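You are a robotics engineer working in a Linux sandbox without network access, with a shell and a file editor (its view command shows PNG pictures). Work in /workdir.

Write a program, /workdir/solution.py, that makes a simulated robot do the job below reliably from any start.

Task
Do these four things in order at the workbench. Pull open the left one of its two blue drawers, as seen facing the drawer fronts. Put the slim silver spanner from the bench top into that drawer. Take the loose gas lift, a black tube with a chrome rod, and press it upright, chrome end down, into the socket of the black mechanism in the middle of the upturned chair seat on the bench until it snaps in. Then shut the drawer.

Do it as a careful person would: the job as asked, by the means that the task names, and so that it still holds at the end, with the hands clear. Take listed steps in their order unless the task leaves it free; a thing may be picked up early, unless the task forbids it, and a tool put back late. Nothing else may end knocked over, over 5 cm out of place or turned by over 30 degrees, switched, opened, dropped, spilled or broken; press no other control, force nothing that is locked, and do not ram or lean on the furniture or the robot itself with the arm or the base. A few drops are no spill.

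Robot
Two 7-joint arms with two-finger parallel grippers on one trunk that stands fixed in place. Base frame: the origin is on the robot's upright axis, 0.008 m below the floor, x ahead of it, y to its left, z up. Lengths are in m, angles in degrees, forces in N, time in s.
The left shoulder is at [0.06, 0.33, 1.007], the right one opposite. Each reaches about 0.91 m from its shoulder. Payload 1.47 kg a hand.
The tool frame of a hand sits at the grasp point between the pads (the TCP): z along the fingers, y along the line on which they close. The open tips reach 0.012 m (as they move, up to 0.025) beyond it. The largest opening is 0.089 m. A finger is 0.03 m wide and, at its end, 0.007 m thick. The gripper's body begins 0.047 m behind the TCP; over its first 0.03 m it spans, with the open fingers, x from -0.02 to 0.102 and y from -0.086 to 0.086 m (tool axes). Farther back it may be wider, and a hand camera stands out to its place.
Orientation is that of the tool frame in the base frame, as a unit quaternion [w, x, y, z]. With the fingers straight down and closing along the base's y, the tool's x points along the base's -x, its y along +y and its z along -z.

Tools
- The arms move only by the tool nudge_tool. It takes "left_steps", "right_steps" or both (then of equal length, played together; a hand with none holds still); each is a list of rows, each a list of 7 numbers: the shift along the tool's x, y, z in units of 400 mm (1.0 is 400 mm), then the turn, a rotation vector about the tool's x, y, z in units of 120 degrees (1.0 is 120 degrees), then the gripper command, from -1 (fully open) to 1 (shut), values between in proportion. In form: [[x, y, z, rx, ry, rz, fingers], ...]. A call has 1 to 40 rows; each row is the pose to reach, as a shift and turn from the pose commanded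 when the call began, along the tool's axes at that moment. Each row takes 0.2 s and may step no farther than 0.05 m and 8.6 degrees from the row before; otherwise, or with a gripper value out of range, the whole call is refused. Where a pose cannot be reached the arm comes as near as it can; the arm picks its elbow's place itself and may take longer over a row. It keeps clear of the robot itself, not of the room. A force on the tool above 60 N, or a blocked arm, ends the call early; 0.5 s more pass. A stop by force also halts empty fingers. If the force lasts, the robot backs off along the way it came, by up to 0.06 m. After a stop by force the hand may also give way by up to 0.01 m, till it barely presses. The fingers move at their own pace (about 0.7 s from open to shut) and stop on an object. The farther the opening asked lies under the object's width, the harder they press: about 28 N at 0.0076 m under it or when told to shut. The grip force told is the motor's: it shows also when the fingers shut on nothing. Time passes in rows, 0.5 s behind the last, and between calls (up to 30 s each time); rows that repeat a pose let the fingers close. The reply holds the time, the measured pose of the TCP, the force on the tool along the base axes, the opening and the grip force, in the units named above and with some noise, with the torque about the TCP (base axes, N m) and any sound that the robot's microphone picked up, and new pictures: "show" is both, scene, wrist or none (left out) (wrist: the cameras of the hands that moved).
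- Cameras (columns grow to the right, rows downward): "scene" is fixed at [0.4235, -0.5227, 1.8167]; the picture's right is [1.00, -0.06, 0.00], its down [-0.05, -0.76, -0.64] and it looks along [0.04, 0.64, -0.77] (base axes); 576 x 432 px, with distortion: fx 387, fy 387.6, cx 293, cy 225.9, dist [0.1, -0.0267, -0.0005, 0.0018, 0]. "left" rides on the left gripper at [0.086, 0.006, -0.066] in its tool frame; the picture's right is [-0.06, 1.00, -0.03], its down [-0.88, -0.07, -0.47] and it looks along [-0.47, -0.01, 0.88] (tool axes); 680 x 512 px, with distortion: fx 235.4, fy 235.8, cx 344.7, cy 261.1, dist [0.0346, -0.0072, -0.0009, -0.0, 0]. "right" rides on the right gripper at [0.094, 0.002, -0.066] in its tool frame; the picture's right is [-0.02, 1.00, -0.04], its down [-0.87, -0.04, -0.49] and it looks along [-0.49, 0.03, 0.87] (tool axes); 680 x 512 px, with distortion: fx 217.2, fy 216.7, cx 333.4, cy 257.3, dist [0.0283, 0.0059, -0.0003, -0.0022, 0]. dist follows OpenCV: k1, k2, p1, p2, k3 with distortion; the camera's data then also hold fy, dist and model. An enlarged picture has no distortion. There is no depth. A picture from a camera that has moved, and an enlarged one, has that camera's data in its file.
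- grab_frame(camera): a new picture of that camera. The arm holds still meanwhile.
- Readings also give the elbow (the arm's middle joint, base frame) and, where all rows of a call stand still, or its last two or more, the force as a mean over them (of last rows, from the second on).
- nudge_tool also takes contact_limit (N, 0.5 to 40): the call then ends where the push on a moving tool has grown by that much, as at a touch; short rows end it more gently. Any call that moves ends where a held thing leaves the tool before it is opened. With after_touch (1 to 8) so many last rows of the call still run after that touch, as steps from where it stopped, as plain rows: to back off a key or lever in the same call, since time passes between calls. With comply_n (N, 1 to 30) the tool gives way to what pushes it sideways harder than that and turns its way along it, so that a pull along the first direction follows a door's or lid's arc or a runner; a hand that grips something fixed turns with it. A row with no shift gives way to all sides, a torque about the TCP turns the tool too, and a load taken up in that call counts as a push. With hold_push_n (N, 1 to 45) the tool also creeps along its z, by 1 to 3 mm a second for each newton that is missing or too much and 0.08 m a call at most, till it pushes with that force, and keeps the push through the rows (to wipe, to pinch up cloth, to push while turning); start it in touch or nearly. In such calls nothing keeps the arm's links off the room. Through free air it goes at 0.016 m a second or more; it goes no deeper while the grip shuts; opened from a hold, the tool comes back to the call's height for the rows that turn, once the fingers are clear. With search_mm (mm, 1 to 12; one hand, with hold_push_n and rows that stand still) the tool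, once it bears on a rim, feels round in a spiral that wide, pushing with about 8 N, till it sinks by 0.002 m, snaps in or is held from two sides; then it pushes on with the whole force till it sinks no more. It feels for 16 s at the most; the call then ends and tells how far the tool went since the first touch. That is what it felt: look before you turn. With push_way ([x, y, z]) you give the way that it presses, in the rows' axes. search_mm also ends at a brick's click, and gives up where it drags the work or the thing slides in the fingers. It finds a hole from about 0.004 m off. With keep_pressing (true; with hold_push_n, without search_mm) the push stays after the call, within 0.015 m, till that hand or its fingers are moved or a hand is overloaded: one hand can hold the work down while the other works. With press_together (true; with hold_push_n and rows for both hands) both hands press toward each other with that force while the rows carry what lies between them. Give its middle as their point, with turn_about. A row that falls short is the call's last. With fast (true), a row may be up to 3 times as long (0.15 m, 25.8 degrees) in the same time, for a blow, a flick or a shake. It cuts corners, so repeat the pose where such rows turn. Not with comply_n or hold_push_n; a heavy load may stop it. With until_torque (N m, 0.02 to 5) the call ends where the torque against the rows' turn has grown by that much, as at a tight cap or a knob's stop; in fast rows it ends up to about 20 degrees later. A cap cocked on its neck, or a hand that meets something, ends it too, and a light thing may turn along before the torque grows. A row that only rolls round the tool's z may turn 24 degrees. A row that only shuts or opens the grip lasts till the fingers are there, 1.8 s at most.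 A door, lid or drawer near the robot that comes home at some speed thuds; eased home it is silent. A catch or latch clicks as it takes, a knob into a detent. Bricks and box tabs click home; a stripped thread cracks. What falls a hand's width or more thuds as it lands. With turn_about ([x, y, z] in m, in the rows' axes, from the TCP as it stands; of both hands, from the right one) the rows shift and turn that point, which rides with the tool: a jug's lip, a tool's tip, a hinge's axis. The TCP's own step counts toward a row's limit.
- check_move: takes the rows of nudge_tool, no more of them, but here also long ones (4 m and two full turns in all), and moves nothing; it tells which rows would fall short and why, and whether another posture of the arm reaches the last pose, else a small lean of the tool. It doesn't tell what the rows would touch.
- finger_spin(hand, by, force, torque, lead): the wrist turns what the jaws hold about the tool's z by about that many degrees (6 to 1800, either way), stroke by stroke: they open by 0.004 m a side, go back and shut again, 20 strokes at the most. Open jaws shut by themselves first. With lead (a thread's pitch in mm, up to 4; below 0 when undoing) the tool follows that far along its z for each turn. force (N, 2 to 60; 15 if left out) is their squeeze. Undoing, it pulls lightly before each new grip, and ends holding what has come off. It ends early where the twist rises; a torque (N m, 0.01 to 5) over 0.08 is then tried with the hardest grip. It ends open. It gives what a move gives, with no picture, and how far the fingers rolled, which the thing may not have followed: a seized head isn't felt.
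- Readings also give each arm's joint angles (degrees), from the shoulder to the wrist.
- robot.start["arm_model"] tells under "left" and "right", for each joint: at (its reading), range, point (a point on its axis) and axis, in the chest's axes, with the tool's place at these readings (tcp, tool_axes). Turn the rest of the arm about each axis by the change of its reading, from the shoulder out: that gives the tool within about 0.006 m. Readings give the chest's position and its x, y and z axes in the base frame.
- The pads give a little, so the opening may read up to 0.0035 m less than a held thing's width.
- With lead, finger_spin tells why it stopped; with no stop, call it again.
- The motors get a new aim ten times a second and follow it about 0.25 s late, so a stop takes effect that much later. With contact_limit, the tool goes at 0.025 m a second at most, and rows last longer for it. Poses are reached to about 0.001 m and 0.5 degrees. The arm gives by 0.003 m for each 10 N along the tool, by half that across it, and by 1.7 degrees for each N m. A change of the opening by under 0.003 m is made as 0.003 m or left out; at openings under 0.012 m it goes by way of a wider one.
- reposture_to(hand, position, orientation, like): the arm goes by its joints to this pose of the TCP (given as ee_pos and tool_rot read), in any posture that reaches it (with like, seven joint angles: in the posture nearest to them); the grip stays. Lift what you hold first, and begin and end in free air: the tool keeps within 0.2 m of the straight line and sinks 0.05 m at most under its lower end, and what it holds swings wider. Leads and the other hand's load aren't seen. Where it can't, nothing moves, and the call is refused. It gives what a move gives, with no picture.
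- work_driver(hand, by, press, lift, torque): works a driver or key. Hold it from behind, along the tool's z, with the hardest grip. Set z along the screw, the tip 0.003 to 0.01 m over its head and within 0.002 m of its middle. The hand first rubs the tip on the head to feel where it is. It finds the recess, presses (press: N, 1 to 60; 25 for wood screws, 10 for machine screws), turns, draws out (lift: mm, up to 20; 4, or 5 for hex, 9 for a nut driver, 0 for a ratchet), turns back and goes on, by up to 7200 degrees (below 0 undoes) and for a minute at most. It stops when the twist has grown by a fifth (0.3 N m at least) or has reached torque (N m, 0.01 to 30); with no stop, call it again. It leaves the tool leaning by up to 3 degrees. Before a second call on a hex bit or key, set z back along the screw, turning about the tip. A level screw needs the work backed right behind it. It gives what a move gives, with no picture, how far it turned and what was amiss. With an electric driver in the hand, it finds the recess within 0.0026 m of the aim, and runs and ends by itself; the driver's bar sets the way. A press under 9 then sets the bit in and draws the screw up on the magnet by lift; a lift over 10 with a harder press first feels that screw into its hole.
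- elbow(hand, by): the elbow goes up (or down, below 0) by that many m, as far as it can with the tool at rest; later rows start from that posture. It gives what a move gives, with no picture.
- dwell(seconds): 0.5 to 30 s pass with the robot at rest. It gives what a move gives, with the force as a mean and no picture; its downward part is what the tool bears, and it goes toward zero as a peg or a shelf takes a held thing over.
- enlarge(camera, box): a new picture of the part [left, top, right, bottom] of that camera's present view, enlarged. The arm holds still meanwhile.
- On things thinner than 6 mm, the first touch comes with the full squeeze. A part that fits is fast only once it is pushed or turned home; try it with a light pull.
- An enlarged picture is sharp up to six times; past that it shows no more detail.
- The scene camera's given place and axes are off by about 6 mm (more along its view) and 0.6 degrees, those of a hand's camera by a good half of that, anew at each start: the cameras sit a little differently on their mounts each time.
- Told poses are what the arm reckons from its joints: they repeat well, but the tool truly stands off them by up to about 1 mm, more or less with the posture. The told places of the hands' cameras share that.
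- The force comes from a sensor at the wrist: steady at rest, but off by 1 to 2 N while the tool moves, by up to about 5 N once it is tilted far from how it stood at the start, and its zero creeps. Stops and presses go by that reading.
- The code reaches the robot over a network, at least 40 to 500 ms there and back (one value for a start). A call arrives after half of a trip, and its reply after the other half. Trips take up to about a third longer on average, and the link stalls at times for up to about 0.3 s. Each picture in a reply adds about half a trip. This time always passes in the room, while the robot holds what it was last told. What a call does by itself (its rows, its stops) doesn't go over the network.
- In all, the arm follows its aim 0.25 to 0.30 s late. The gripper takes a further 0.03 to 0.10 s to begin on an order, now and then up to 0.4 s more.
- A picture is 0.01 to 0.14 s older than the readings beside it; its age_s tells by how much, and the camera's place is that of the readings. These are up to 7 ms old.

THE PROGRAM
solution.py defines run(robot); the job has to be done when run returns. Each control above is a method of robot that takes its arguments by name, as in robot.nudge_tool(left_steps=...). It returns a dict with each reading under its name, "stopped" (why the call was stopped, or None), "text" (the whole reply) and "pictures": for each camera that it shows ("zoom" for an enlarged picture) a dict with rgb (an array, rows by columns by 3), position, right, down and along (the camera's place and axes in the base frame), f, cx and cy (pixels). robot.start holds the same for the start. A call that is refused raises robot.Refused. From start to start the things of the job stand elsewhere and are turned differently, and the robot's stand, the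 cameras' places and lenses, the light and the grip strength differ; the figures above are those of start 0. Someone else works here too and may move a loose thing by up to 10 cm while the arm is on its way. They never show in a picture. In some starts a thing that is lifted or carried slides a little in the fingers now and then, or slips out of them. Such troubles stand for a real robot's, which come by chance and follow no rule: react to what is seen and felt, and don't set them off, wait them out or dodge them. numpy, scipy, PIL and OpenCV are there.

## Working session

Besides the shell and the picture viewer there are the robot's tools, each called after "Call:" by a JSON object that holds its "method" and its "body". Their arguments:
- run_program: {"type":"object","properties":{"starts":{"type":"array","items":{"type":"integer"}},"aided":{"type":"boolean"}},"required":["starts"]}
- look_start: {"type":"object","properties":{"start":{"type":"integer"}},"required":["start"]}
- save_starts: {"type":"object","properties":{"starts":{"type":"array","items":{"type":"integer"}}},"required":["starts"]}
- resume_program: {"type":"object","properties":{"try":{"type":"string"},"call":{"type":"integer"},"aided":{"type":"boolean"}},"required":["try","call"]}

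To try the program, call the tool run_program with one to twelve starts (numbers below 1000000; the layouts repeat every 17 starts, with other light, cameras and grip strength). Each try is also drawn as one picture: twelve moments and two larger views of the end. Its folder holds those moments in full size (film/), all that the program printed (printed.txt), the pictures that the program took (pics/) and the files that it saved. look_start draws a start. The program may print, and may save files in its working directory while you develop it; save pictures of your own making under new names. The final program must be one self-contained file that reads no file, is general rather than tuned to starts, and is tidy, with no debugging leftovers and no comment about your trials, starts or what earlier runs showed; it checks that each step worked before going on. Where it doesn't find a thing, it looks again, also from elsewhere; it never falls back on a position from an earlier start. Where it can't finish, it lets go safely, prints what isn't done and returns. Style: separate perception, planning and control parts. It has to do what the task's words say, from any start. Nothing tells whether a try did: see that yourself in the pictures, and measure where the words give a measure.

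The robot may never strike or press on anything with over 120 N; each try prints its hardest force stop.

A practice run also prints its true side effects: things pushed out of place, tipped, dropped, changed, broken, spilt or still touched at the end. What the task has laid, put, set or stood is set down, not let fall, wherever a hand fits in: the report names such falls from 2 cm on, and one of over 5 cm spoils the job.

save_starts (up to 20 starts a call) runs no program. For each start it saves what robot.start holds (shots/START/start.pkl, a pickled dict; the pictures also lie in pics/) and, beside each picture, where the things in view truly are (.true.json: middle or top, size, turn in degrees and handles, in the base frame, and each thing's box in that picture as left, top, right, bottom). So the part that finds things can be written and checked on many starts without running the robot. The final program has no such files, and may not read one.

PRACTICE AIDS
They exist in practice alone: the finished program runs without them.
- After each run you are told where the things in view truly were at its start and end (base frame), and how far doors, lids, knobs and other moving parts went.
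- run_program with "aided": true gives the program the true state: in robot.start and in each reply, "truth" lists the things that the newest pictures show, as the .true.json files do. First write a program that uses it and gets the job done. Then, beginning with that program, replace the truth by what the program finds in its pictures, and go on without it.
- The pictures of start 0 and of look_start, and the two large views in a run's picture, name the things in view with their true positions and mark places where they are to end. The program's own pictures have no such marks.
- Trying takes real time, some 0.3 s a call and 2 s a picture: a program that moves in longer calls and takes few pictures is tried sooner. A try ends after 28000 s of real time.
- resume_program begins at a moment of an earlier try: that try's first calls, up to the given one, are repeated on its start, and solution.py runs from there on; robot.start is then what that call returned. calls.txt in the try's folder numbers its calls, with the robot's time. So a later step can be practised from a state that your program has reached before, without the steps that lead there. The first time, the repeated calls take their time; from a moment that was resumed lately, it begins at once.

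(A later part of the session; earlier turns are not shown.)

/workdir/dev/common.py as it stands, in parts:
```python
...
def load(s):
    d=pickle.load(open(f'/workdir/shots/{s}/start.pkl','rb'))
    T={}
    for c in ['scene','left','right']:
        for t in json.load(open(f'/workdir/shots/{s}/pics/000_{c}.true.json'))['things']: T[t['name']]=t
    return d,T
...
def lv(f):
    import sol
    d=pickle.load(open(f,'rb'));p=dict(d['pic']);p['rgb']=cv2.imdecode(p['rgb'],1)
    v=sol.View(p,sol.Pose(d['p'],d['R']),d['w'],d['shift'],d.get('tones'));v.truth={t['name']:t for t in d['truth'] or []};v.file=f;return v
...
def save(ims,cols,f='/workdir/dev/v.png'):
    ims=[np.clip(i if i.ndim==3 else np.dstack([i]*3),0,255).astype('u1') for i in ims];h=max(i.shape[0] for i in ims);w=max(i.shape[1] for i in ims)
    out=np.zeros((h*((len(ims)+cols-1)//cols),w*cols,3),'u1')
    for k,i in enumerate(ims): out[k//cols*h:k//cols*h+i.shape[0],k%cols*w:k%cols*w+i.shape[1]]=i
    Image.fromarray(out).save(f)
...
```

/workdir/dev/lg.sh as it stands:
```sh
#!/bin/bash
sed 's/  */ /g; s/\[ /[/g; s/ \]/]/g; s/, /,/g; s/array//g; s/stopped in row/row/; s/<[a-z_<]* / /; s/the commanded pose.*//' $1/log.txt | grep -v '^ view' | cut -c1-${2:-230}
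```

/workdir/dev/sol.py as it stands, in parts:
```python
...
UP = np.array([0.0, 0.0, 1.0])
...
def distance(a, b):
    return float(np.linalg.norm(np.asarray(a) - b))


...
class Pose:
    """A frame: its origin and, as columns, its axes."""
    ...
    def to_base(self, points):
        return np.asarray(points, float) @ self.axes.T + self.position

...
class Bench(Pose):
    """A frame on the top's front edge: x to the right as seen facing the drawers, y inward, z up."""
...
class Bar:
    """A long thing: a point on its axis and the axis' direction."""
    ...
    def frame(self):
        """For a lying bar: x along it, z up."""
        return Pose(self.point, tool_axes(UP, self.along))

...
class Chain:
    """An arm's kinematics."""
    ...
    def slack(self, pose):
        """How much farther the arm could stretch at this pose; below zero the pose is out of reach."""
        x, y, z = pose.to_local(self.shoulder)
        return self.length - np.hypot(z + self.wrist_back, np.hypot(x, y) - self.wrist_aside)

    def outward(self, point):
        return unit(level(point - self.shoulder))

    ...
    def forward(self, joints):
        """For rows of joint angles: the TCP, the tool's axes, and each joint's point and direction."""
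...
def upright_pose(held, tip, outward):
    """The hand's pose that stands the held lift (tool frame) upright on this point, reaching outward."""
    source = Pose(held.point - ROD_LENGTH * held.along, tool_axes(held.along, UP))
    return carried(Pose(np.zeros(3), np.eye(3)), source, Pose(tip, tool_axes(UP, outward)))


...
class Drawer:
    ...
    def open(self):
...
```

```bash
cd /workdir && bash dev/lg.sh runs/017_start37 220 | sed 's/q \[[^]]*\]//; s/ T \[[^]]*\]//' | sed -n 20,75p; cat runs/017_start37/printed.txt | tail -20; ls runs/017_start37 | grep -v pkl
```

```text
43.6 travel l rep [0.4677,-0.0907,0.9251] F [0.2,-0.3,0.3] w 0.0336 0  
 gap score 0.184 0.22999999999999987 0.96
 shape 0.4 0.02 Bar(point=([0.5935,0.0499,0.6082]),along=([0.8836,0.4682,0.]))
47.8 travel l rep [0.5837,0.1465,1.061] F [-0.3,-0.2,0.2] w 0.0336 0  
 shape 0.68 0.95 Bar(point=([0.6843,0.2008,0.7852]),along=([0.6316,-0.7753,0.]))
 shape 0.62 0.83 Bar(point=([0.6964,0.0221,0.764]),along=([0.8298,0.558 ,0.]))
55.4 travel l rep [0.64,0.049,1.0406] F [0.0,-0.4,0.4] w 0.0336 0  
57.8 go l nud [0.6921,0.0243,0.8557] F [-0.3,-0.1,0.5] w 0.0336 0  
 shape 0.68 0.53 Bar(point=([0.6498,-0.0038,0.7852]),along=([-0.8488,-0.5287,0.]))
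 shape 0.62 0.9 Bar(point=([0.6941,0.0225,0.764]),along=([0.837 ,0.5471,0.]))
64.5 go l nud [0.6943,0.0228,0.8413] F [-0.3,0.1,0.6] w 0.0363 0  
66.9 _pinch l nud [0.694,0.0225,0.7977] F [-0.2,0.3,0.1] w 0.0363 0  
69.4 touch l nud [0.6946,0.0225,0.783] F [-0.3,0.2,0.6] w 0.0363 0  row 9 (left hand): the force on the tool changed by as much as was asked; 
70.3 go l nud [0.6945,0.0224,0.7842] F [-0.1,0.1,0.4] w 0.0363 0  
71.5 grip l nud [0.6944,0.0225,0.7841] F [-0.1,0.0,0.4] w 0.0132 24  
72.9 go l nud [0.6769,0.0112,0.7861] F [0.2,0.1,-1.0] w 0.0132 24  
74.2 go l nud [0.6769,0.0112,0.8101] F [-0.1,-0.2,-0.9] w 0.0132 24  
77.1 go l nud [0.5104,-0.0411,0.8097] F [-0.2,0.0,-0.5] w 0.0132 24  
80.2 go l nud [0.5113,-0.0398,0.8088] F [0.0,0.5,0.0] w 0.0 19  row 13 (left hand): the held thing left the tool; 
TROUBLE it is not in the fingers
82.0 rest l nud [0.5113,-0.0399,0.9466] F [-0.1,0.0,-0.4] w 0.0 19  
83.7 grip l nud [0.5114,-0.04,0.9475] F [-0.1,-0.2,0.2] w 0.0888 0  
86.4 travel l rep [0.4348,0.3959,1.1668] F [-0.2,0.1,0.4] w 0.0888 0  
89.9 travel l rep [0.4683,-0.0905,0.925] F [0.1,0.0,0.4] w 0.0888 0  
 gap score 0.184 0.22999999999999987 0.96
 shape 0.4 0.73 Bar(point=([0.5222,0.0043,0.6082]),along=([0.9217,-0.388 ,0.]))
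97.7 travel l rep [0.5005,0.0134,0.9108] F [-0.1,-0.2,0.1] w 0.0888 0  
101.0 go l nud [0.5006,0.0123,0.6885] F [-0.2,0.0,0.5] w 0.036 0  
103.4 _pinch l nud [0.5008,0.0135,0.6458] F [-0.1,0.1,0.3] w 0.036 0  
105.8 touch l nud [0.5006,0.0133,0.633] F [-0.2,0.0,0.1] w 0.036 0  row 9 (left hand): the force on the tool changed by as much as was asked; 
106.7 go l nud [0.5006,0.0129,0.6339] F [-0.1,0.0,0.2] w 0.036 0  
107.9 grip l nud [0.5007,0.0132,0.634] F [-0.1,0.5,0.5] w 0.0123 24  
112.1 go l nud [0.5,0.0123,0.8126] F [-0.2,-0.2,-0.7] w 0.0123 24  
113.5 go l nud [0.4965,-0.0228,0.8122] F [0.2,0.2,-0.8] w 0.0123 24  
115.7 go l nud [0.4956,-0.0223,0.8128] F [0.2,0.2,-0.8] w 0.0123 24  
122.3 _lay l nud [0.4956,-0.0229,0.6637] F [0.4,0.3,-0.5] w 0.0123 24  
126.3 touch l nud [0.4954,-0.0234,0.6344] F [-0.2,-0.4,0.3] w 0.0123 24  row 17 (left hand): the force on the tool changed by as much as was asked; 
127.1 _lay l nud [0.4956,-0.0222,0.6349] F [0.0,0.0,-0.9] w 0.0123 24  
128.2 grip l nud [0.4959,-0.0227,0.6353] F [-0.2,0.0,0.4] w 0.0276 0  
131.4 rest l nud [0.4959,-0.0217,0.9472] F [0.1,0.0,0.3] w 0.0276 0  
132.6 grip l nud [0.4958,-0.0219,0.9471] F [-0.2,0.0,0.3] w 0.0885 0  
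136.8 travel l rep [0.434,0.3959,1.1668] F [-0.6,-0.4,0.3] w 0.0885 0  
139.5 travel l rep [0.4679,-0.0918,0.9256] F [-0.2,0.0,0.5] w 0.0885 0  
 gap score 0.185 0.22899999999999987 0.96
 shape 0.4 0.68 Bar(point=([0.5133,-0.0416,0.6082]),along=([0.6316,-0.7753,0.]))
143.1 travel l rep [0.5574,0.2796,1.3111] F [-0.1,-0.2,0.4] w 0.0885 0  
145.5 travel l rep [0.4475,0.646,1.3114] F [-0.4,0.0,0.5] w 0.0885 0  
150.6 go l nud [0.7097,0.5439,1.1279] F [-0.3,-0.5,0.8] w 0.0885 0  
152.8 go l nud [0.8233,0.5823,1.1593] F [-0.1,-0.4,0.7] w 0.0885 0  
156.3 go l nud [0.5664,0.4962,1.2784] F [-0.1,-0.1,0.3] w 0.0885 0  
EST socket [0.8667 0.5963 1.0329]
159.9 travel l rep [0.5839,0.1468,1.0606] F [-0.5,-0.2,0.1] w 0.0885 0  
 shape 0.68 0.96 Bar(point=([0.6897,0.1942,0.7852]),along=([0.6316,-0.7753,0.]))
165.1 travel l rep [0.687,0.1815,1.0408] F [-0.1,-0.1,-0.2] w 0.0885 0  
167.3 go l nud [0.7034,0.1771,0.8783] F [-0.4,0.3,0.8] w 0.0885 0  
 shape 0.68 0.95 Bar(point=([0.6806,0.2029,0.7852]),along=([0.6316,-0.7753,0.]))
!! 80.2 go<to<_lay stopped in row 13 (left hand): the held thing left the tool; the commanded pose is now the {'heard': 'thud'}
Trouble in putting the spanner into it: it is not in the fingers.
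!! 182.3 go<to<_bring stopped in row 15 (left hand): the held thing left the tool; the commanded pose is now the {'heard': 'thud'}
Trouble in pressing the gas lift into the seat: it is not in the fingers.
All four steps are done.
calls.txt
film
film.png
log.txt
pics
printed.txt
solution.py
```

```bash
cd /workdir && cat src/30_plan.py; cat src/10_head.py | sed -n 1,60p
```

```text
# ======================================================================================================
# Planning
# ======================================================================================================

class Chain:
    """An arm's kinematics."""

    def __init__(self, model, chest):
        self.rest = np.radians(model["at"])
        self.limits = np.radians(model["range"]) + [0.08, -0.08]
        self.points = chest.to_base(model["point"])
        self.directions = unit(model["axis"]) @ chest.axes.T
        self.tool = Pose(chest.to_base(model["tcp"]), chest.axes @ np.array(model["tool_axes"]).T)
        self.shoulder, elbow, wrist = self.points[[0, 3, 5]]
        self.length = distance(self.shoulder, elbow) + distance(elbow, wrist)
        offset = self.tool.to_local(wrist)
        self.wrist_back, self.wrist_aside = -offset[2], np.hypot(*offset[:2])

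    def slack(self, pose):
        """How much farther the arm could stretch at this pose; below zero the pose is out of reach."""
        x, y, z = pose.to_local(self.shoulder)
        return self.length - np.hypot(z + self.wrist_back, np.hypot(x, y) - self.wrist_aside)

    def outward(self, point):
        return unit(level(point - self.shoulder))

    def within_reach(self, pose):
        """The pose, drawn toward the shoulder as far as the arm needs it."""
        for _ in range(4):
            pose = pose.shifted(-max(0.015 - self.slack(pose), 0) * self.outward(pose.position))
        return pose

    def forward(self, joints):
        """For rows of joint angles: the TCP, the tool's axes, and each joint's point and direction."""
        rotation, shift = np.tile(np.eye(3), (len(joints), 1, 1)), np.zeros((len(joints), 3))
        points, directions = [], []
        for point, direction, angle in zip(self.points, self.directions, (joints - self.rest).T):
            points.append(rotation @ point + shift)
            directions.append(rotation @ direction)
            rotation = rotation @ Rotation.from_rotvec(angle[:, None] * direction).as_matrix()
            shift = points[-1] - rotation @ point
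        return (rotation @ self.tool.position + shift, rotation @ self.tool.axes,
                np.stack(points, 1), np.stack(directions, 1))

    def posture(self, pose):
        """Joint angles for a pose with the elbow high and the joints far from their ends, or None."""
        joints = 0.7 * np.random.default_rng(0).uniform(*self.limits.T, (120, 7))
        for _ in range(70):
            tcp, axes, points, directions = self.forward(joints)
            twist = Rotation.from_matrix(pose.axes @ axes.transpose(0, 2, 1)).as_rotvec()
            error = np.hstack([pose.position - tcp, 0.3 * twist])
            effect = np.concatenate([np.cross(directions, tcp[:, None] - points), 0.3 * directions], 2)
            damped = effect.transpose(0, 2, 1) @ effect + 2e-4 * np.eye(6)
            step = (effect @ np.linalg.solve(damped, error[..., None]))[..., 0]
            step /= np.maximum(1, np.abs(step).max(1, keepdims=True) / 0.4)
            joints = np.clip(joints + step, *self.limits.T)
        reached = np.linalg.norm(error, axis=1) < 0.002
        strain = ((2 * (joints - self.limits.mean(1)) / np.ptp(self.limits, axis=1)) ** 2).sum(1)
        return joints[np.argmin(strain - 3 * points[:, 3, 2] + 1e3 * ~reached)] if reached.any() else None


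def pitched(forward, degrees):
    """Tool axes that point forward and down by so many degrees, with the camera on the upper side."""
    c, s = heading(degrees)[:2]
    return tool_axes(c * forward - s * UP, s * forward + c * UP)


def between(start, end, step, turn_step, eased=False):
    """Poses on the straight way from one pose to another, no farther apart than the steps."""
    twist = np.degrees(Rotation.from_matrix(start.axes.T @ end.axes).magnitude())
    count = max(distance(start.position, end.position) / step, twist / turn_step)
    parts = np.linspace(0, 1, int(np.ceil(count * (1.5 if eased else 1) + 1e-6)) + 1)[1:]
    return [start.toward(end, part * part * (3 - 2 * part) if eased else part) for part in parts]


def hand_hull():
    """Points round the gripper, its camera and the wrist (tool axes), with the fingers a third open."""
    boxes = [((-0.015, 0.015), 0.03, (-0.015, 0.025)), ((-0.02, 0.02), 0.057, (-0.06, -0.015)),
             ((-0.04, 0.04), 0.05, (-0.08, -0.045)), ((-0.065, 0.05), 0.05, (-0.2, -0.08)),
             ((0.04, 0.115), 0.04, (-0.1, -0.05))]
    return np.vstack([grid(x, [-y, y], np.linspace(*z, 8)) for x, y, z in boxes])


def rest_pose(chain, degrees=None):
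    """High ahead of the arm's own shoulder and clear of the other arm, looking down along a heading."""
    forward = heading(10 * np.sign(chain.shoulder[1]))
    facing = forward if degrees is None else heading(degrees)
    return Pose(chain.shoulder + 0.38 * forward + 0.16 * UP, pitched(facing, 70))


class HandlePoses:
    """The hand's poses at the drawer: it comes from above, with the fingers closing across the bar.

    The wrist is swung aside, away from the robot's stand, as far as the arm's reach allows.
    """

    def __init__(self, chain, bench, shut_handle):
        self.bench, self.shut_handle = bench, shut_handle
        corners = [shut_handle + bench.axes @ [side * DRAWER_WIDTH / 2, HANDLE_STANDOFF, 0] for side in (-1, 1)]
        room = min(corner[0] for corner in corners) - STAND_FRONT - 0.02
        self.pull = min(0.245, room / max(bench.inward[0], 0.1))
        for degrees in range(18, -13, -2):
            self.swing = np.tan(np.radians(degrees)) * bench.right
            if chain.slack(self.facing(shut_handle - self.pull * bench.inward, 0.05)) > 0.05:
                break
        self.entry = self.facing(shut_handle - 0.12 * bench.inward + 0.27 * UP, pitch=35)

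    def facing(self, point, away=0.0, pitch=45):
        axes = tool_axes(pitched(self.bench.inward, pitch)[:, 2] - self.swing, -self.bench.right)
        return Pose(point - away * axes[:, 2], axes)

    def looks(self, aside):
        """A high and a low pose to see the handle from; the low one has the camera just under the top's level."""
        return [self.facing(self.shut_handle + self.bench.axes @ [aside, -0.14, up], pitch=pitch)
                for up, pitch in ((0.135, 35), (0.03, 30))]


def drawer_look(bench, drawer):
    return Pose(drawer.to_base([0, 0.03, 0.32]), pitched(bench.inward, 75))


def top_looks(chain, bench):
    """Poses that show the front part of the bench top, the stretch over the drawer first."""
    for along, inward in ((0, 0.15), (-0.25, 0.12), (0.2, 0.2), (-0.1, 0.02), (-0.5, 0.2)):
        spot = bench.to_base([along, inward, 0])
        outward = chain.outward(spot)
        yield chain.within_reach(Pose(spot - 0.13 * outward + 0.3 * UP, pitched(outward, 65)))


def seat_looks(chain, bench, swing):
    """Two poses high over the bench, well apart, that look across it."""
    return [Pose(chain.shoulder + 0.5 * turn(UP, degrees) @ bench.inward,
                 pitched(turn(UP, 0.3 * degrees - 15) @ bench.inward, 35)).at_height(bench.top + 0.55)
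            for degrees in (swing - 45, swing)]


def socket_looks(chain, socket):
    """A flat and a steep view of the socket from near by."""
    outward = chain.outward(socket)
    return [chain.within_reach(Pose(socket - back * outward + up * UP, pitched(outward, pitch)))
            for back, up, pitch in ((0.17, 0.1, 15), (0.05, 0.13, 10))]


def spanner_grasp(spanner, forward, lean):
    """Fingers across the shank with their tips at its underside, leaning so that they point forward."""
    axes = pitched(spanner.along * np.copysign(1, spanner.along @ forward), 90 - lean)
    tips = spanner.point + (FINGER_HALF_WIDTH * abs(axes[2, 0]) - 0.003) * UP
    return Pose(tips - tip_reach(SPANNER_WIDTH) * axes[:, 2], axes)


def room_in_drawer(bench, drawer, points, a=0.0, b=0.0):
    """How far points (drawer's frame, shifted by a and b) keep from its walls and from the top over it."""
    edge, top = drawer.to_local(bench.position)[1:]
    x, y, z = points.T
    low, under_top = z < TUB_HEIGHT + 0.01, z < top + 0.01
    return np.min([a + x[low].min() + TUB_WIDTH / 2, TUB_WIDTH / 2 - a - x[low].max(),
                   b + y[low].min(), edge - b - y[under_top].max()], 0)


def grasps_in_drawer(spanner, bench, drawer):
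    """The grasps on the spanner for which the drawer has room, the roomiest and straightest first."""
    grasps = []
    for side, lean, aside in grid([-1, 1], range(-20, 41, 10), [-0.03, -0.015, 0, 0.015, 0.03]):
        shank = replace(spanner, point=spanner.point + aside * spanner.along)
        grasp = spanner_grasp(shank, side * spanner.along, lean)
        room = room_in_drawer(bench, drawer, drawer.to_local(grasp.to_base(hand_hull())))
        if room > 0.002:
            grasps.append((min(room, 0.02) - 2e-4 * abs(lean) - 0.2 * abs(aside), grasp))
    return [grasp for _, grasp in sorted(grasps, key=lambda entry: -entry[0])]


def lift_grasps(lift):
    """Grasps on the tube near its balance point with the camera on the tube's side, the straightest first."""
    for lean, roll in ((0, 0), (10, 0), (10, 12), (10, -12), (20, 0), (20, 15), (20, -15), (-8, 15), (-8, -15)):
        axes = turn(lift.along, roll) @ pitched(lift.along, 90 - lean)
        tips = grid([-FINGER_HALF_WIDTH, FINGER_HALF_WIDTH], np.array([-1, 1]) * (TUBE_RADIUS + FINGER_THICKNESS),
                    [tip_reach(2 * TUBE_RADIUS)])
        back = (-(tips @ axes[2]).min() + 0.004 - TUBE_RADIUS) / -axes[2, 2]
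        yield Pose(lift.point + TUBE_GRIP * lift.along - back * axes[:, 2], axes)


def carried(hand, source, target):
    """Where the hand has to be to bring what it holds from one frame to another."""
    return Pose(target.to_base(source.to_local(hand.position)), target.axes @ source.axes.T @ hand.axes)


def spanner_places(hand, spanner, bench, drawer, sheet, clutter):
    """Hand poses that lay the held spanner on the drawer's floor, clear of its walls, the freest first."""
    ends = grid([-SPANNER_LENGTH / 2, SPANNER_LENGTH / 2], [-0.015, 0.015], [0])
    body = np.vstack([spanner.frame.to_local(hand.to_base(hand_hull())), ends])
    places = []
    for degrees in (*range(-30, 31, 10), *range(150, 211, 10)):
        along, across = np.abs(sheet.stencil(SPANNER_LENGTH / 2 + 0.02, degrees))
        footprint = (along < SPANNER_LENGTH / 2 + 0.01) & (across < 0.018)
        fingers = (along < 0.022) & (across < 0.028)
        room = room_in_drawer(bench, drawer, body @ turn(UP, degrees).T, sheet.a, sheet.b)
        cost = (correlate(clutter, share(footprint) + share(fingers))
                + 0.03 * ramp(room, 0.035, 0.01) + 2e-4 * abs((degrees + 90) % 180 - 90) + 9 * (room < 0.01))
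        if cost.min() < 2:
            target = Bar(sheet.points[peak(-cost)] + 0.003 * UP, sheet.direction(degrees))
            places.append((cost.min(), carried(hand, spanner.frame, target.frame)))
    return [pose for _, pose in sorted(places, key=lambda place: place[0])]


def upright_pose(held, tip, outward):
    """The hand's pose that stands the held lift (tool frame) upright on this point, reaching outward."""
    source = Pose(held.point - ROD_LENGTH * held.along, tool_axes(held.along, UP))
    return carried(Pose(np.zeros(3), np.eye(3)), source, Pose(tip, tool_axes(UP, outward)))


def probe_spots(socket, outward):
    """Where to try the rod's tip: the socket as it was seen, then two rings round that."""
    return [socket] + [socket + radius * turn(UP, degrees) @ outward
                       for radius, step in ((0.005, 60), (0.01, 30)) for degrees in range(0, 360, step)]


"""Open the left drawer, lay the spanner in it, press the gas lift into the seat, shut the drawer.

The file has four parts: geometry helpers, perception (pictures to places), planning (places to hand
poses) and control (hand poses to robot calls, with a check after each step).
Lengths are in m, forces in N, and angles in degrees unless they are joint vectors (radians).
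"""
from contextlib import contextmanager, suppress
from dataclasses import dataclass, replace
from functools import partial

import cv2
import numpy as np
from scipy import ndimage
from scipy.optimize import least_squares
from scipy.spatial.transform import Rotation

UP = np.array([0.0, 0.0, 1.0])

# The robot.
FULL_OPENING = 0.089
FINGER_HALF_WIDTH = 0.015
FINGER_THICKNESS = 0.007
STAND_FRONT = 0.16          # x of the front face of the beam that carries the arms

# The shapes of the things.
TUBE_RADIUS = 0.0242
TUBE_WIDTH = 0.0495         # as the fingers read it
TUBE_LENGTH = 0.22
TUBE_GRIP = 0.022           # from the rod's end of the tube to where the fingers take it
ROD_LENGTH = 0.177          # the part that stands out of the tube
SOCKET_RADIUS = 0.0155
SOCKET_DEPTH = 0.037
SPANNER_LENGTH = 0.175
SPANNER_WIDTH = 0.013
SEAT_WIDTH = 0.48
HANDLE_LENGTH = 0.14
HANDLE_RADIUS = 0.006
HANDLE_STANDOFF = 0.034     # from the middle of the bar to the drawer's face
TOP_SETBACK = 0.017         # from the middle of the shut drawer's bar to the top's front edge
DRAWER_WIDTH = 0.52
FRONT_OFFSET = (0, 0.052, 0.066)    # from the bar to the upper back edge of the front, in the bench's axes
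TUB_WIDTH = 0.45            # inside the drawer
TUB_HEIGHT = 0.11           # from its floor to the upper edge of its front
TUB_OFFSET = (0, 0.062, -0.044)     # from the bar to the front edge of its floor, in the bench's axes


# ======================================================================================================
# Geometry
# ======================================================================================================

def unit(v):
    v = np.asarray(v, float)
    return v / np.linalg.norm(v, axis=-1, keepdims=True)


def level(v):
    """The horizontal part of a vector."""
    return np.asarray(v, float) * [1, 1, 0]
```

```bash
cd /workdir && bash dev/lg.sh runs/017_start46 200 | sed 's/q \[[^]]*\]//; s/ T \[[^]]*\]//' | sed -n '/EST socket/,$p' | head -48; echo ...;  bash dev/lg.sh runs/017_start46 200 | grep -E 'EST depth|TROUBLE'; cat dev/t14.py
```

```text
EST socket [0.8839 0.5577 1.0184]
186.7 travel l rep [0.6048,0.1152,1.0498] F [-0.4,0.6,-0.4] w 0.0888 0  
 shape 0.68 0.99 Bar(point=([0.7041,0.1697,0.7737]),along=([0.6283,-0.778 ,0.]))
192.1 travel l rep [0.687,0.1607,1.0294] F [0.0,-0.2,0.1] w 0.0888 0  
194.4 go l nud [0.7192,0.1511,0.8669] F [-0.3,-0.2,0.1] w 0.0888 0  
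 shape 0.68 0.97 Bar(point=([0.6954,0.1805,0.7737]),along=([0.6283,-0.778 ,0.]))
198.8 go l nud [0.7171,0.1537,0.8267] F [0.1,0.0,0.2] w 0.0888 0  
201.7 go l nud [0.7174,0.1535,0.7759] F [0.3,-0.1,0.2] w 0.0888 0  
203.6 grip l nud [0.7176,0.1531,0.7762] F [-0.4,0.1,0.7] w 0.0496 28  
205.4 go l nud [0.717,0.1536,0.8054] F [0.1,-0.3,-9.4] w 0.0496 28  
 tube end 0.006 0.97 0.26 0.56
 held Bar(point=([-0.0164,0.0003,0.001]),along=([1. ,0.0053,-0.0032]))
210.6 go l nud [0.7179,0.1544,1.1183] F [-0.3,0.8,-9.5] w 0.0496 28  
 tube end 0.0065 0.97 0.75 0.96
 held Bar(point=([-0.0104,0. ,0.0003]),along=([0.9367,0.0107,-0.3499]))
213.2 travel l rep [0.81,0.5398,1.2628] F [-1.7,2.4,-9.9] w 0.0496 28  
 held None
216.5 go l nud [0.8859,0.5562,1.2445] F [-1.9,1.9,-10.0] w 0.0496 28  
 tube end -0.0065 0.88 0.52 0.59
 held Bar(point=([-0.0164,0.0003,0.0016]),along=([1. ,0.0053,-0.0039]))
218.5 _insert l nud [0.8861,0.558,1.2395] F [-2.7,1.8,-9.1] w 0.0496 28  
 held None
220.9 _insert l nud [0.888,0.5575,1.2378] F [-2.6,2.1,-10.2] w 0.0496 28  
222.4 touch l nud [0.8897,0.5586,1.2327] F [-2.5,2.2,-9.9] w 0.0496 28  
 tube end -0.001 0.89 0.5 0.59
 held Bar(point=([-0.0174,0.0002,0.0024]),along=([1. ,0.0037,-0.0019]))
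EST depth -0.019947440751246992 [0.0082 0.0012 0.0199]
225.0 _insert l nud [0.8891,0.5584,1.2506] F [-2.2,2.3,-10.2] w 0.0496 28  
 tube end 0.0 0.9 0.49 0.59
 held Bar(point=([-0.0174,0.0005,0.0025]),along=([1. ,0.0051,-0.0031]))
227.3 _insert l nud [0.8887,0.5592,1.2386] F [-2.6,2.2,-9.9] w 0.0496 28  
 tube end 0.001 0.94 0.49 0.58
 held Bar(point=([-0.0164,0.0004,0.0024]),along=([1. ,0.0048,0.0002]))
229.1 _insert l nud [0.8895,0.5596,1.2354] F [-2.4,2.3,-10.2] w 0.0496 28  
230.8 touch l nud [0.8911,0.5603,1.2278] F [-3.0,2.3,-9.9] w 0.0496 28  
 tube end -0.0005 0.97 0.52 0.58
 held Bar(point=([-0.0169,0.0005,0.0023]),along=([1. ,0.0039,-0.0017]))
EST depth -0.015548696873732615 [0.0096 0.0027 0.0155]
232.6 _insert l nud [0.8917,0.5599,1.2448] F [-2.6,2.1,-10.5] w 0.0496 28  
 tube end 0.0 0.96 0.53 0.61
 held Bar(point=([-0.0169,0.0005,0.0025]),along=([1. ,0.0051,-0.0032]))
234.6 _insert l nud [0.8883,0.5617,1.2385] F [-2.5,2.3,-9.9] w 0.0496 28  
 tube end 0.0 0.98 0.51 0.6
 held Bar(point=([-0.0169,0.0004,0.0024]),along=([1. ,0.0046,-0.0016]))
236.4 _insert l nud [0.8893,0.562,1.2351] F [-2.6,2.4,-10.0] w 0.0496 28  
238.3 touch l nud [0.8915,0.5632,1.2256] F [-2.7,2.3,-10.0] w 0.0496 28  
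 tube end 0.0 0.98 0.52 0.6
 held Bar(point=([-0.0169,0.0004,0.0026]),along=([1. ,0.0043,-0.0021]))
...
TROUBLE it is not in the fingers
EST depth -0.019947440751246992 [0.0082 0.0012 0.0199]
EST depth -0.015548696873732615 [0.0096 0.0027 0.0155]
EST depth -0.013347660719434051 [0.0103 0.0057 0.0133]
EST depth -0.017248271385396974 [0.0081 0.0058 0.0172]
EST depth -0.021346906515829156 [0.0074 0.0044 0.0213]
EST depth -0.023147107103769216 [0.0081 0.0014 0.0231]
EST depth -0.01574468230107895 [0.0106 -0.0007 0.0157]
EST depth -0.006345975684568961 [0.0121 0.0036 0.0063]
EST depth -0.005847367357523003 [0.0105 0.0086 0.0058]
EST depth -0.007947551420237398 [0.0093 0.0107 0.0079]
EST depth -0.011947260057432407 [0.0079 0.0112 0.0119]
EST depth -0.01664618583229527 [0.0073 0.0109 0.0166]
EST depth -0.02214703962835185 [0.0064 0.0096 0.0221]
EST depth -0.025548629725436145 [0.0061 0.0076 0.0255]
EST depth -0.027751892589483296 [0.0067 0.0036 0.0278]
EST depth -0.026849339951377615 [0.0082 0.0003 0.0268]
EST depth -0.020752308435443734 [0.0102 -0.0051 0.0208]
EST depth -0.009247548523864113 [0.0136 -0.0049 0.0092]
EST depth -0.005749075817694349 [0.0132 -0.001 0.0057]
TROUBLE the rod did not find the socket
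EST depth 0.03620938733120438 [-0.0006 -0.0006 -0.0362]
from common import *
import sol,sys
from sol import *
for run in sorted(glob.glob('/workdir/runs/'+sys.argv[1])):
    fs=sorted(glob.glob(run+'/v*lift*.pkl')+glob.glob(run+'/v*_l_.pkl')+glob.glob(run+'/v*held*.pkl'))
    for f in fs:
        v=lv(f)
        a=v.truth.get('gas lift tube of the bench seat');b=v.truth.get('gas lift')
        if not a or not b: continue
        A=np.array(a['centre']);B=np.array(b['centre']);al=unit(A-B)
        t=Bar(A-0.11*al,al);tl=t.seen_from(v.hand)
        if np.linalg.norm(tl.point)>0.05: continue
        out=[]
        for r in (.0242,):
            sol.TUBE_RADIUS=r
            s=find_held_lift(v,t)
            if s is None: out.append(None);continue
            s=s.seen_from(v.hand);out+=[((s.point-tl.point)*1000).round(1),((s.point-.174*s.along-tl.point+.174*tl.along)[1:]*1000).round(1)]
        print(run[-11:],os.path.basename(f)[:4],v.hand.axes[2,0].round(1),(tl.point*1000).round(1),*out)
print(a,b)
```

```bash
cd /workdir && grep -E '^ *(210.6|213.2|216.5|218.5|220.9|222.4|225.0|230.8) ' runs/017_start46/log.txt | cut -c1-330; echo; bash dev/lg.sh runs/017_start46 220 | sed -n '/TROUBLE the rod/,$p' | grep -vE 'shape|tube end' | sed -n 8,26p; cat dev/hook.py; python - <<'E'
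import pickle
d=pickle.load(open('/workdir/shots/0/start.pkl','rb'));print(d['arm_model']['left']['range'])
E
for r in runs/017_start{37,41,43,48}; do bash dev/lg.sh $r 220 | grep -B3 'EST depth' | grep touch; done
```

```text
210.6 go<to<_bring l nud [0.7179, 0.1544, 1.1183] F [-0.3, 0.8, -9.5] T [-0.13, -0.09, -0.06] w 0.0496 28 q [15, 20, 1, 77, -4, 55, -18]  
213.2 travel<to<_bring l rep [0.81, 0.5398, 1.2628] F [-1.7, 2.4, -9.9] T [-0.08, -0.16, -0.36] w 0.0496 28 q [-13, 25, -3, 73, 3, 13, -2]  
216.5 go<to<_bring l nud [0.8859, 0.5562, 1.2445] F [-1.9, 1.9, -10.0] T [-0.07, -0.17, -0.36] w 0.0496 28 q [-16, 57, 4, 23, -4, 30, 1]  
218.5 _insert<fit l nud [0.8861, 0.558, 1.2395] F [-2.7, 1.8, -9.1] T [-0.03, -0.07, -0.39] w 0.0496 28 q [-15, 77, 1, -4, -1, 25, 0]  
220.9 _insert<fit l nud [0.888, 0.5575, 1.2378] F [-2.6, 2.1, -10.2] T [-0.01, -0.16, -0.42] w 0.0496 28 q [-15, 77, 1, -3, -1, 24, 0]  
222.4 touch<_insert<fit l nud [0.8897, 0.5586, 1.2327] F [-2.5, 2.2, -9.9] T [-0.02, -0.12, -0.42] w 0.0496 28 q [-15, 77, 1, -3, -1, 23, 0]  
225.0 _insert<fit l nud [0.8891, 0.5584, 1.2506] F [-2.2, 2.3, -10.2] T [-0.01, -0.14, -0.43] w 0.0496 28 q [-15, 73, 1, 1, -1, 23, 0]  
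230.8 touch<_insert<fit l nud [0.8911, 0.5603, 1.2278] F [-3.0, 2.3, -9.9] T [0.01, -0.07, -0.47] w 0.0496 28 q [-15, 80, 1, -4, -1, 15, 0]  

400.9 go l nud [0.7203,0.155,0.7766] F [0.6,0.2,0.0] T [0.0,0.07,0.01] w 0.0888 0 q [12,56,4,64,-4,60,-34] 
402.8 grip l nud [0.7207,0.1546,0.7768] F [1.3,-0.4,0.2] T [0.14,0.1,0.0] w 0.0492 28 q [12,56,4,64,-4,60,-34] 
404.7 go l nud [0.7208,0.1552,0.8063] F [0.5,0.0,-9.3] T [-0.02,0.05,0.01] w 0.0492 28 q [12,53,5,64,-4,63,-34] 
 held Bar(point=([-0.0162,0.0008,0.0024]),along=([1. ,0.0076,-0.0018]))
410.1 go l nud [0.7208,0.1551,1.118] F [0.0,0.9,-9.7] T [-0.14,-0.05,-0.07] w 0.0492 28 q [14,21,3,76,-4,56,-18] 
 held Bar(point=([-0.0127,0.0001,0.0012]),along=([0.9999,0.0099,0.0109]))
415.3 travel l rep [0.805,0.5365,1.2682] F [-2.5,2.7,-10.1] T [0.04,-0.08,-0.49] w 0.0492 28 q [-45,32,37,65,-135,4,116] 
 held Bar(point=([-0.0163,0.0003,0.0033]),along=([1. ,0.0061,-0.0027]))
418.9 go l nud [0.8809,0.5574,1.253] F [-2.5,2.6,-9.8] T [0.01,-0.04,-0.49] w 0.0488 28 q [-33,56,34,38,-89,4,61] 
 held Bar(point=([-0.0163,0.0005,0.0029]),along=([1. ,0.0031,-0.0024]))
421.5 _insert l nud [0.8805,0.5579,1.2283] F [-2.5,2.8,-10.0] T [0.02,-0.06,-0.49] w 0.0488 28 q [-32,54,28,39,-98,1,76] 
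 held Bar(point=([-0.0158,0.0003,0.0027]),along=([1. ,0.0051,-0.0035]))
423.3 _insert l nud [0.8811,0.5569,1.2235] F [-2.4,2.6,-10.0] T [0.03,-0.05,-0.49] w 0.0488 28 q [-31,54,27,39,-101,0,80] 
429.6 touch l nud [0.8805,0.5568,1.1744] F [-2.6,2.8,-3.8] T [0.06,0.01,-0.48] w 0.0492 28 q [-32,54,29,41,-141,2,118] row 28 (left hand): the force on the tool changed by as much as was asked; 
 held Bar(point=([-0.0153,0.0003,0.0027]),along=([1. ,0.0053,0.0066]))
EST depth 0.03620938733120438 [-0.0006 -0.0006 -0.0362]
433.0 press l nud [0.8781,0.557,1.1744] F [-3.2,2.6,10.5] T [0.02,0.12,-0.51] w 0.0492 28 q [-33,53,32,44,-146,4,122] 
435.8 press l nud [0.8791,0.5569,1.1721] F [2.0,2.6,23.2] T [0.33,-0.06,-0.61] w 0.0492 28 q [-34,53,35,44,-150,6,123] {'heard': 'snap'}
438.5 press l nud [0.8799,0.5569,1.1723] F [-22.6,-1.5,0.6] T [0.09,-0.13,-0.41] w 0.0488 27 q [-32,54,29,41,-140,2,117] 

# ---- development hook (not part of the final program)
import pickle as _pk, sys as _sys, time as _time
np.set_printoptions(precision=4, suppress=True, linewidth=200)
_log = open("log.txt", "w")
def LOG(*a): print(*a, file=_log, flush=True)
def _where():
    f = _sys._getframe(2); out = []
    while f:
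        n = f.f_code.co_name
        if n == 'run': break
        if n not in ('follow', 'move', '<listcomp>', '<lambda>', '<genexpr>', 'look', 'attempt'): out.append(n)
        f = f.f_back
    return '<'.join(out[:3])
_act = Rig.act
def _act2(self, tool, **kw):
    h = kw.get('hand') or ('left' if 'left_steps' in kw or tool == 'dwell' else 'right')
    try: r = _act(self, tool, **kw)
    except Exception as e:
        LOG('REFUSED', _where(), tool, e); raise
    l = self.readings
    extra = {k: v for k, v in l.items() if not k.startswith(('left', 'right', 'chest', 'stop')) and k not in ('t', 'text', 'pictures', 'truth', 'arm_model')}
    LOG(l['t'], _where(), h[0], tool[:3], l[h + '_ee_pos'], 'F', l[h + '_force'], 'T', l[h + '_wrist_torque'], 'w', l[h + '_width'], round(l[h + '_grasp_force']), 'q', [round(x) for x in l[h + '_joint angles']], (r or '')[:130], extra or '')
    if (r and 'as much as was asked' not in r) or any(k not in ('heard', 'hardest press of base, trunk or arm so far') for k in extra) or extra.get('heard', 'snap') != 'snap':
        print('!!', l['t'], _where(), (r or '')[:90], extra)
    return r
Rig.act = _act2
_view = Arm.view; _n = [0]; TAG = ['']; _truth = [None]
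def _picture(self, camera):
    x = self.robot.grab_frame(camera=camera); _truth[0] = x.get('truth'); return x['pictures'][camera]
Rig.picture = _picture
def _view2(self, picture):
    v = _view(self, picture); _n[0] += 1
    name = 'v%03d_%s_%s.pkl' % (_n[0], self.name[0], TAG[0] or _where().replace('<', '-'))
    q = dict(picture); q['rgb'] = cv2.imencode('.png', np.asarray(picture['rgb']))[1]
    _pk.dump(dict(pic=q, p=v.hand.position, R=v.hand.axes, w=self.opening, shift=self.mount_shift, tones=self.tones, truth=_truth[0]), open(name, 'wb'))
    LOG('   view', name)
    return v
Arm.view = _view2
[[-175.0, 175.0], [-116.0, 118.0], [-175.0, 175.0], [-3.0, 181.0], [-175.0, 175.0], [-95.0, 178.0], [-175.0, 175.0]]
229.9 touch l nud [0.8609,0.5932,1.188] F [-0.1,0.1,-2.3] T [-0.03,0.18,-0.05] w 0.0495 24 q [-19,46,4,65,4,-21,-7] row 31 (left hand): the force on the tool changed by as much as was asked; 
168.2 touch l nud [0.8197,0.619,1.1658] F [0.6,0.4,-2.7] T [0.04,-0.02,-0.01] w 0.0495 27 q [132,-55,-116,74,27,-35,-72] row 29 (left hand): the force on the tool changed by as much as was asked; 
200.6 touch l nud [0.7371,0.8048,1.1858] F [0.9,-2.5,-0.7] T [-0.2,0.21,0.38] w 0.0496 25 q [-15,51,-51,67,-30,-29,66] row 28 (left hand): the force on the tool changed by as much as was asked; 
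173.8 touch l nud [0.8399,0.6355,1.1727] F [0.2,0.4,-3.0] T [0.07,-0.08,0.01] w 0.0488 23 q [-1,58,-62,61,-31,-30,79] row 27 (left hand): the force on the tool changed by as much as was asked; 
```

```bash
cd /workdir/dev && cat > t22.py <<'E'
from common import *
import sol
from sol import *
sol.LOG=lambda *a:None
held=Bar(np.array([-.016,0,.0025]),np.array([1.,0,0]))
for s in range(34):
    d,T=load(s)
    o,B=frame(T);b=Bench(o,B)
    ch=Chain(d['arm_model']['left'],Pose(np.array(d['chest position']),np.array(d['chest axes']).T))
    so=b.to_base([-.282,.597,.27])
    print(s,so.round(3),[round(ch.slack(upright_pose(held,so+h*UP,ch.outward(so))),3) for h in (.04,.018,-.04)],end=' | ' if s%2==0 else '\n')
print(ch.length,ch.wrist_back,ch.wrist_aside)
for q4 in (-3,10,15,20,25,30,39,50):
    _,_,p,_=ch.forward(np.radians([[0,0,0,q4,0,0,0]]));print(q4,round(ch.length-distance(p[0,0],p[0,5]),4),end='; ')
E
python t22.py; ls ../runs/017_start46 | grep -E 'upright' | head -8
```

```text
0 [0.858 0.596 1.028] [np.float64(0.031), np.float64(0.037), np.float64(0.049)] | 1 [0.785 0.748 1.03 ] [np.float64(0.035), np.float64(0.041), np.float64(0.053)]
2 [0.851 0.671 1.02 ] [np.float64(0.014), np.float64(0.02), np.float64(0.031)] | 3 [0.865 0.596 1.03 ] [np.float64(0.024), np.float64(0.03), np.float64(0.043)]
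4 [0.815 0.694 1.018] [np.float64(0.036), np.float64(0.042), np.float64(0.053)] | 5 [0.751 0.764 1.014] [np.float64(0.059), np.float64(0.064), np.float64(0.076)]
6 [0.849 0.656 1.016] [np.float64(0.022), np.float64(0.028), np.float64(0.039)] | 7 [0.823 0.619 1.012] [np.float64(0.059), np.float64(0.065), np.float64(0.076)]
8 [0.745 0.753 1.015] [np.float64(0.069), np.float64(0.075), np.float64(0.087)] | 9 [0.741 0.808 1.024] [np.float64(0.04), np.float64(0.046), np.float64(0.058)]
10 [0.676 0.806 1.031] [np.float64(0.089), np.float64(0.096), np.float64(0.11)] | 11 [0.762 0.75  1.021] [np.float64(0.054), np.float64(0.06), np.float64(0.072)]
12 [0.883 0.557 1.02 ] [np.float64(0.021), np.float64(0.027), np.float64(0.038)] | 13 [0.776 0.733 1.023] [np.float64(0.051), np.float64(0.057), np.float64(0.069)]
14 [0.843 0.636 1.014] [np.float64(0.035), np.float64(0.041), np.float64(0.052)] | 15 [0.747 0.796 1.018] [np.float64(0.044), np.float64(0.05), np.float64(0.062)]
16 [0.798 0.706 1.014] [np.float64(0.048), np.float64(0.053), np.float64(0.064)] | 17 [0.858 0.596 1.028] [np.float64(0.031), np.float64(0.037), np.float64(0.049)]
18 [0.785 0.748 1.03 ] [np.float64(0.035), np.float64(0.041), np.float64(0.053)] | 19 [0.851 0.671 1.02 ] [np.float64(0.014), np.float64(0.02), np.float64(0.031)]
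20 [0.865 0.596 1.03 ] [np.float64(0.024), np.float64(0.03), np.float64(0.042)] | 21 [0.815 0.694 1.018] [np.float64(0.036), np.float64(0.042), np.float64(0.053)]
22 [0.751 0.764 1.014] [np.float64(0.059), np.float64(0.064), np.float64(0.076)] | 23 [0.849 0.656 1.016] [np.float64(0.022), np.float64(0.028), np.float64(0.039)]
24 [0.823 0.619 1.012] [np.float64(0.059), np.float64(0.065), np.float64(0.076)] | 25 [0.745 0.753 1.015] [np.float64(0.069), np.float64(0.075), np.float64(0.087)]
26 [0.741 0.808 1.024] [np.float64(0.04), np.float64(0.046), np.float64(0.058)] | 27 [0.676 0.806 1.031] [np.float64(0.089), np.float64(0.096), np.float64(0.11)]
28 [0.762 0.75  1.021] [np.float64(0.055), np.float64(0.061), np.float64(0.073)] | 29 [0.883 0.557 1.02 ] [np.float64(0.021), np.float64(0.027), np.float64(0.038)]
30 [0.776 0.733 1.023] [np.float64(0.051), np.float64(0.057), np.float64(0.069)] | 31 [0.843 0.636 1.014] [np.float64(0.035), np.float64(0.041), np.float64(0.052)]
32 [0.745 0.796 1.018] [np.float64(0.045), np.float64(0.051), np.float64(0.062)] | 33 [0.798 0.706 1.014] [np.float64(0.048), np.float64(0.053), np.float64(0.064)]
0.6488473543063764 0.24677603999616654 0.07596981537694363
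-3 0.0164; 10 0.0041; 15 0.0015; 20 0.0002; 25 0.0001; 30 0.0012; 39 0.0063; 50 0.0179; v023_l__upright_on-_bring-fit.pkl
v024_l__upright_on-_bring-fit.pkl
v025_l__upright_on-_bring-fit.pkl
v026_l__upright_on-_insert-fit.pkl
v027_l__upright_on-_insert-fit.pkl
v028_l__upright_on-_insert-fit.pkl
v029_l__upright_on-_insert-fit.pkl
v030_l__upright_on-_insert-fit.pkl
```

```bash
cd /workdir/dev && cat t15.py; cat > t21.py <<'E'
from common import *
import sol,sys
from sol import *
r='/workdir/runs/017_start46'
fs=sorted(glob.glob(r+'/v*upright*.pkl'))[:6]
save([lv(f).rgb for f in fs],3)
E
python t21.py
```

```text
from common import *
import sol,sys
from sol import *
sol.TUBE_RADIUS=.0242
ims=[]
for pat in sys.argv[1:]:
    f=glob.glob('/workdir/runs/'+pat+'*.pkl')[0];v=lv(f)
    a=v.truth.get('gas lift tube of the bench seat');b=v.truth.get('gas lift')
    A=np.array(a['centre']);B=np.array(b['centre']);al=unit(A-B);t=Bar(A-0.11*al,al)
    s=find_held_lift(v,t)
    im=np.ascontiguousarray(255*(v.rgb/255)**0.7)
    for bar,c in ((t,(0,255,0)),(s,(255,0,0))):
        if bar is None: continue
        for p in v.project(tube_outline(v,bar)[0])[::3]: cv2.circle(im,tuple(np.clip(p,-99,999).astype(int).tolist()),1,c,-1)
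    ims.append(im)
save(ims,3)
```

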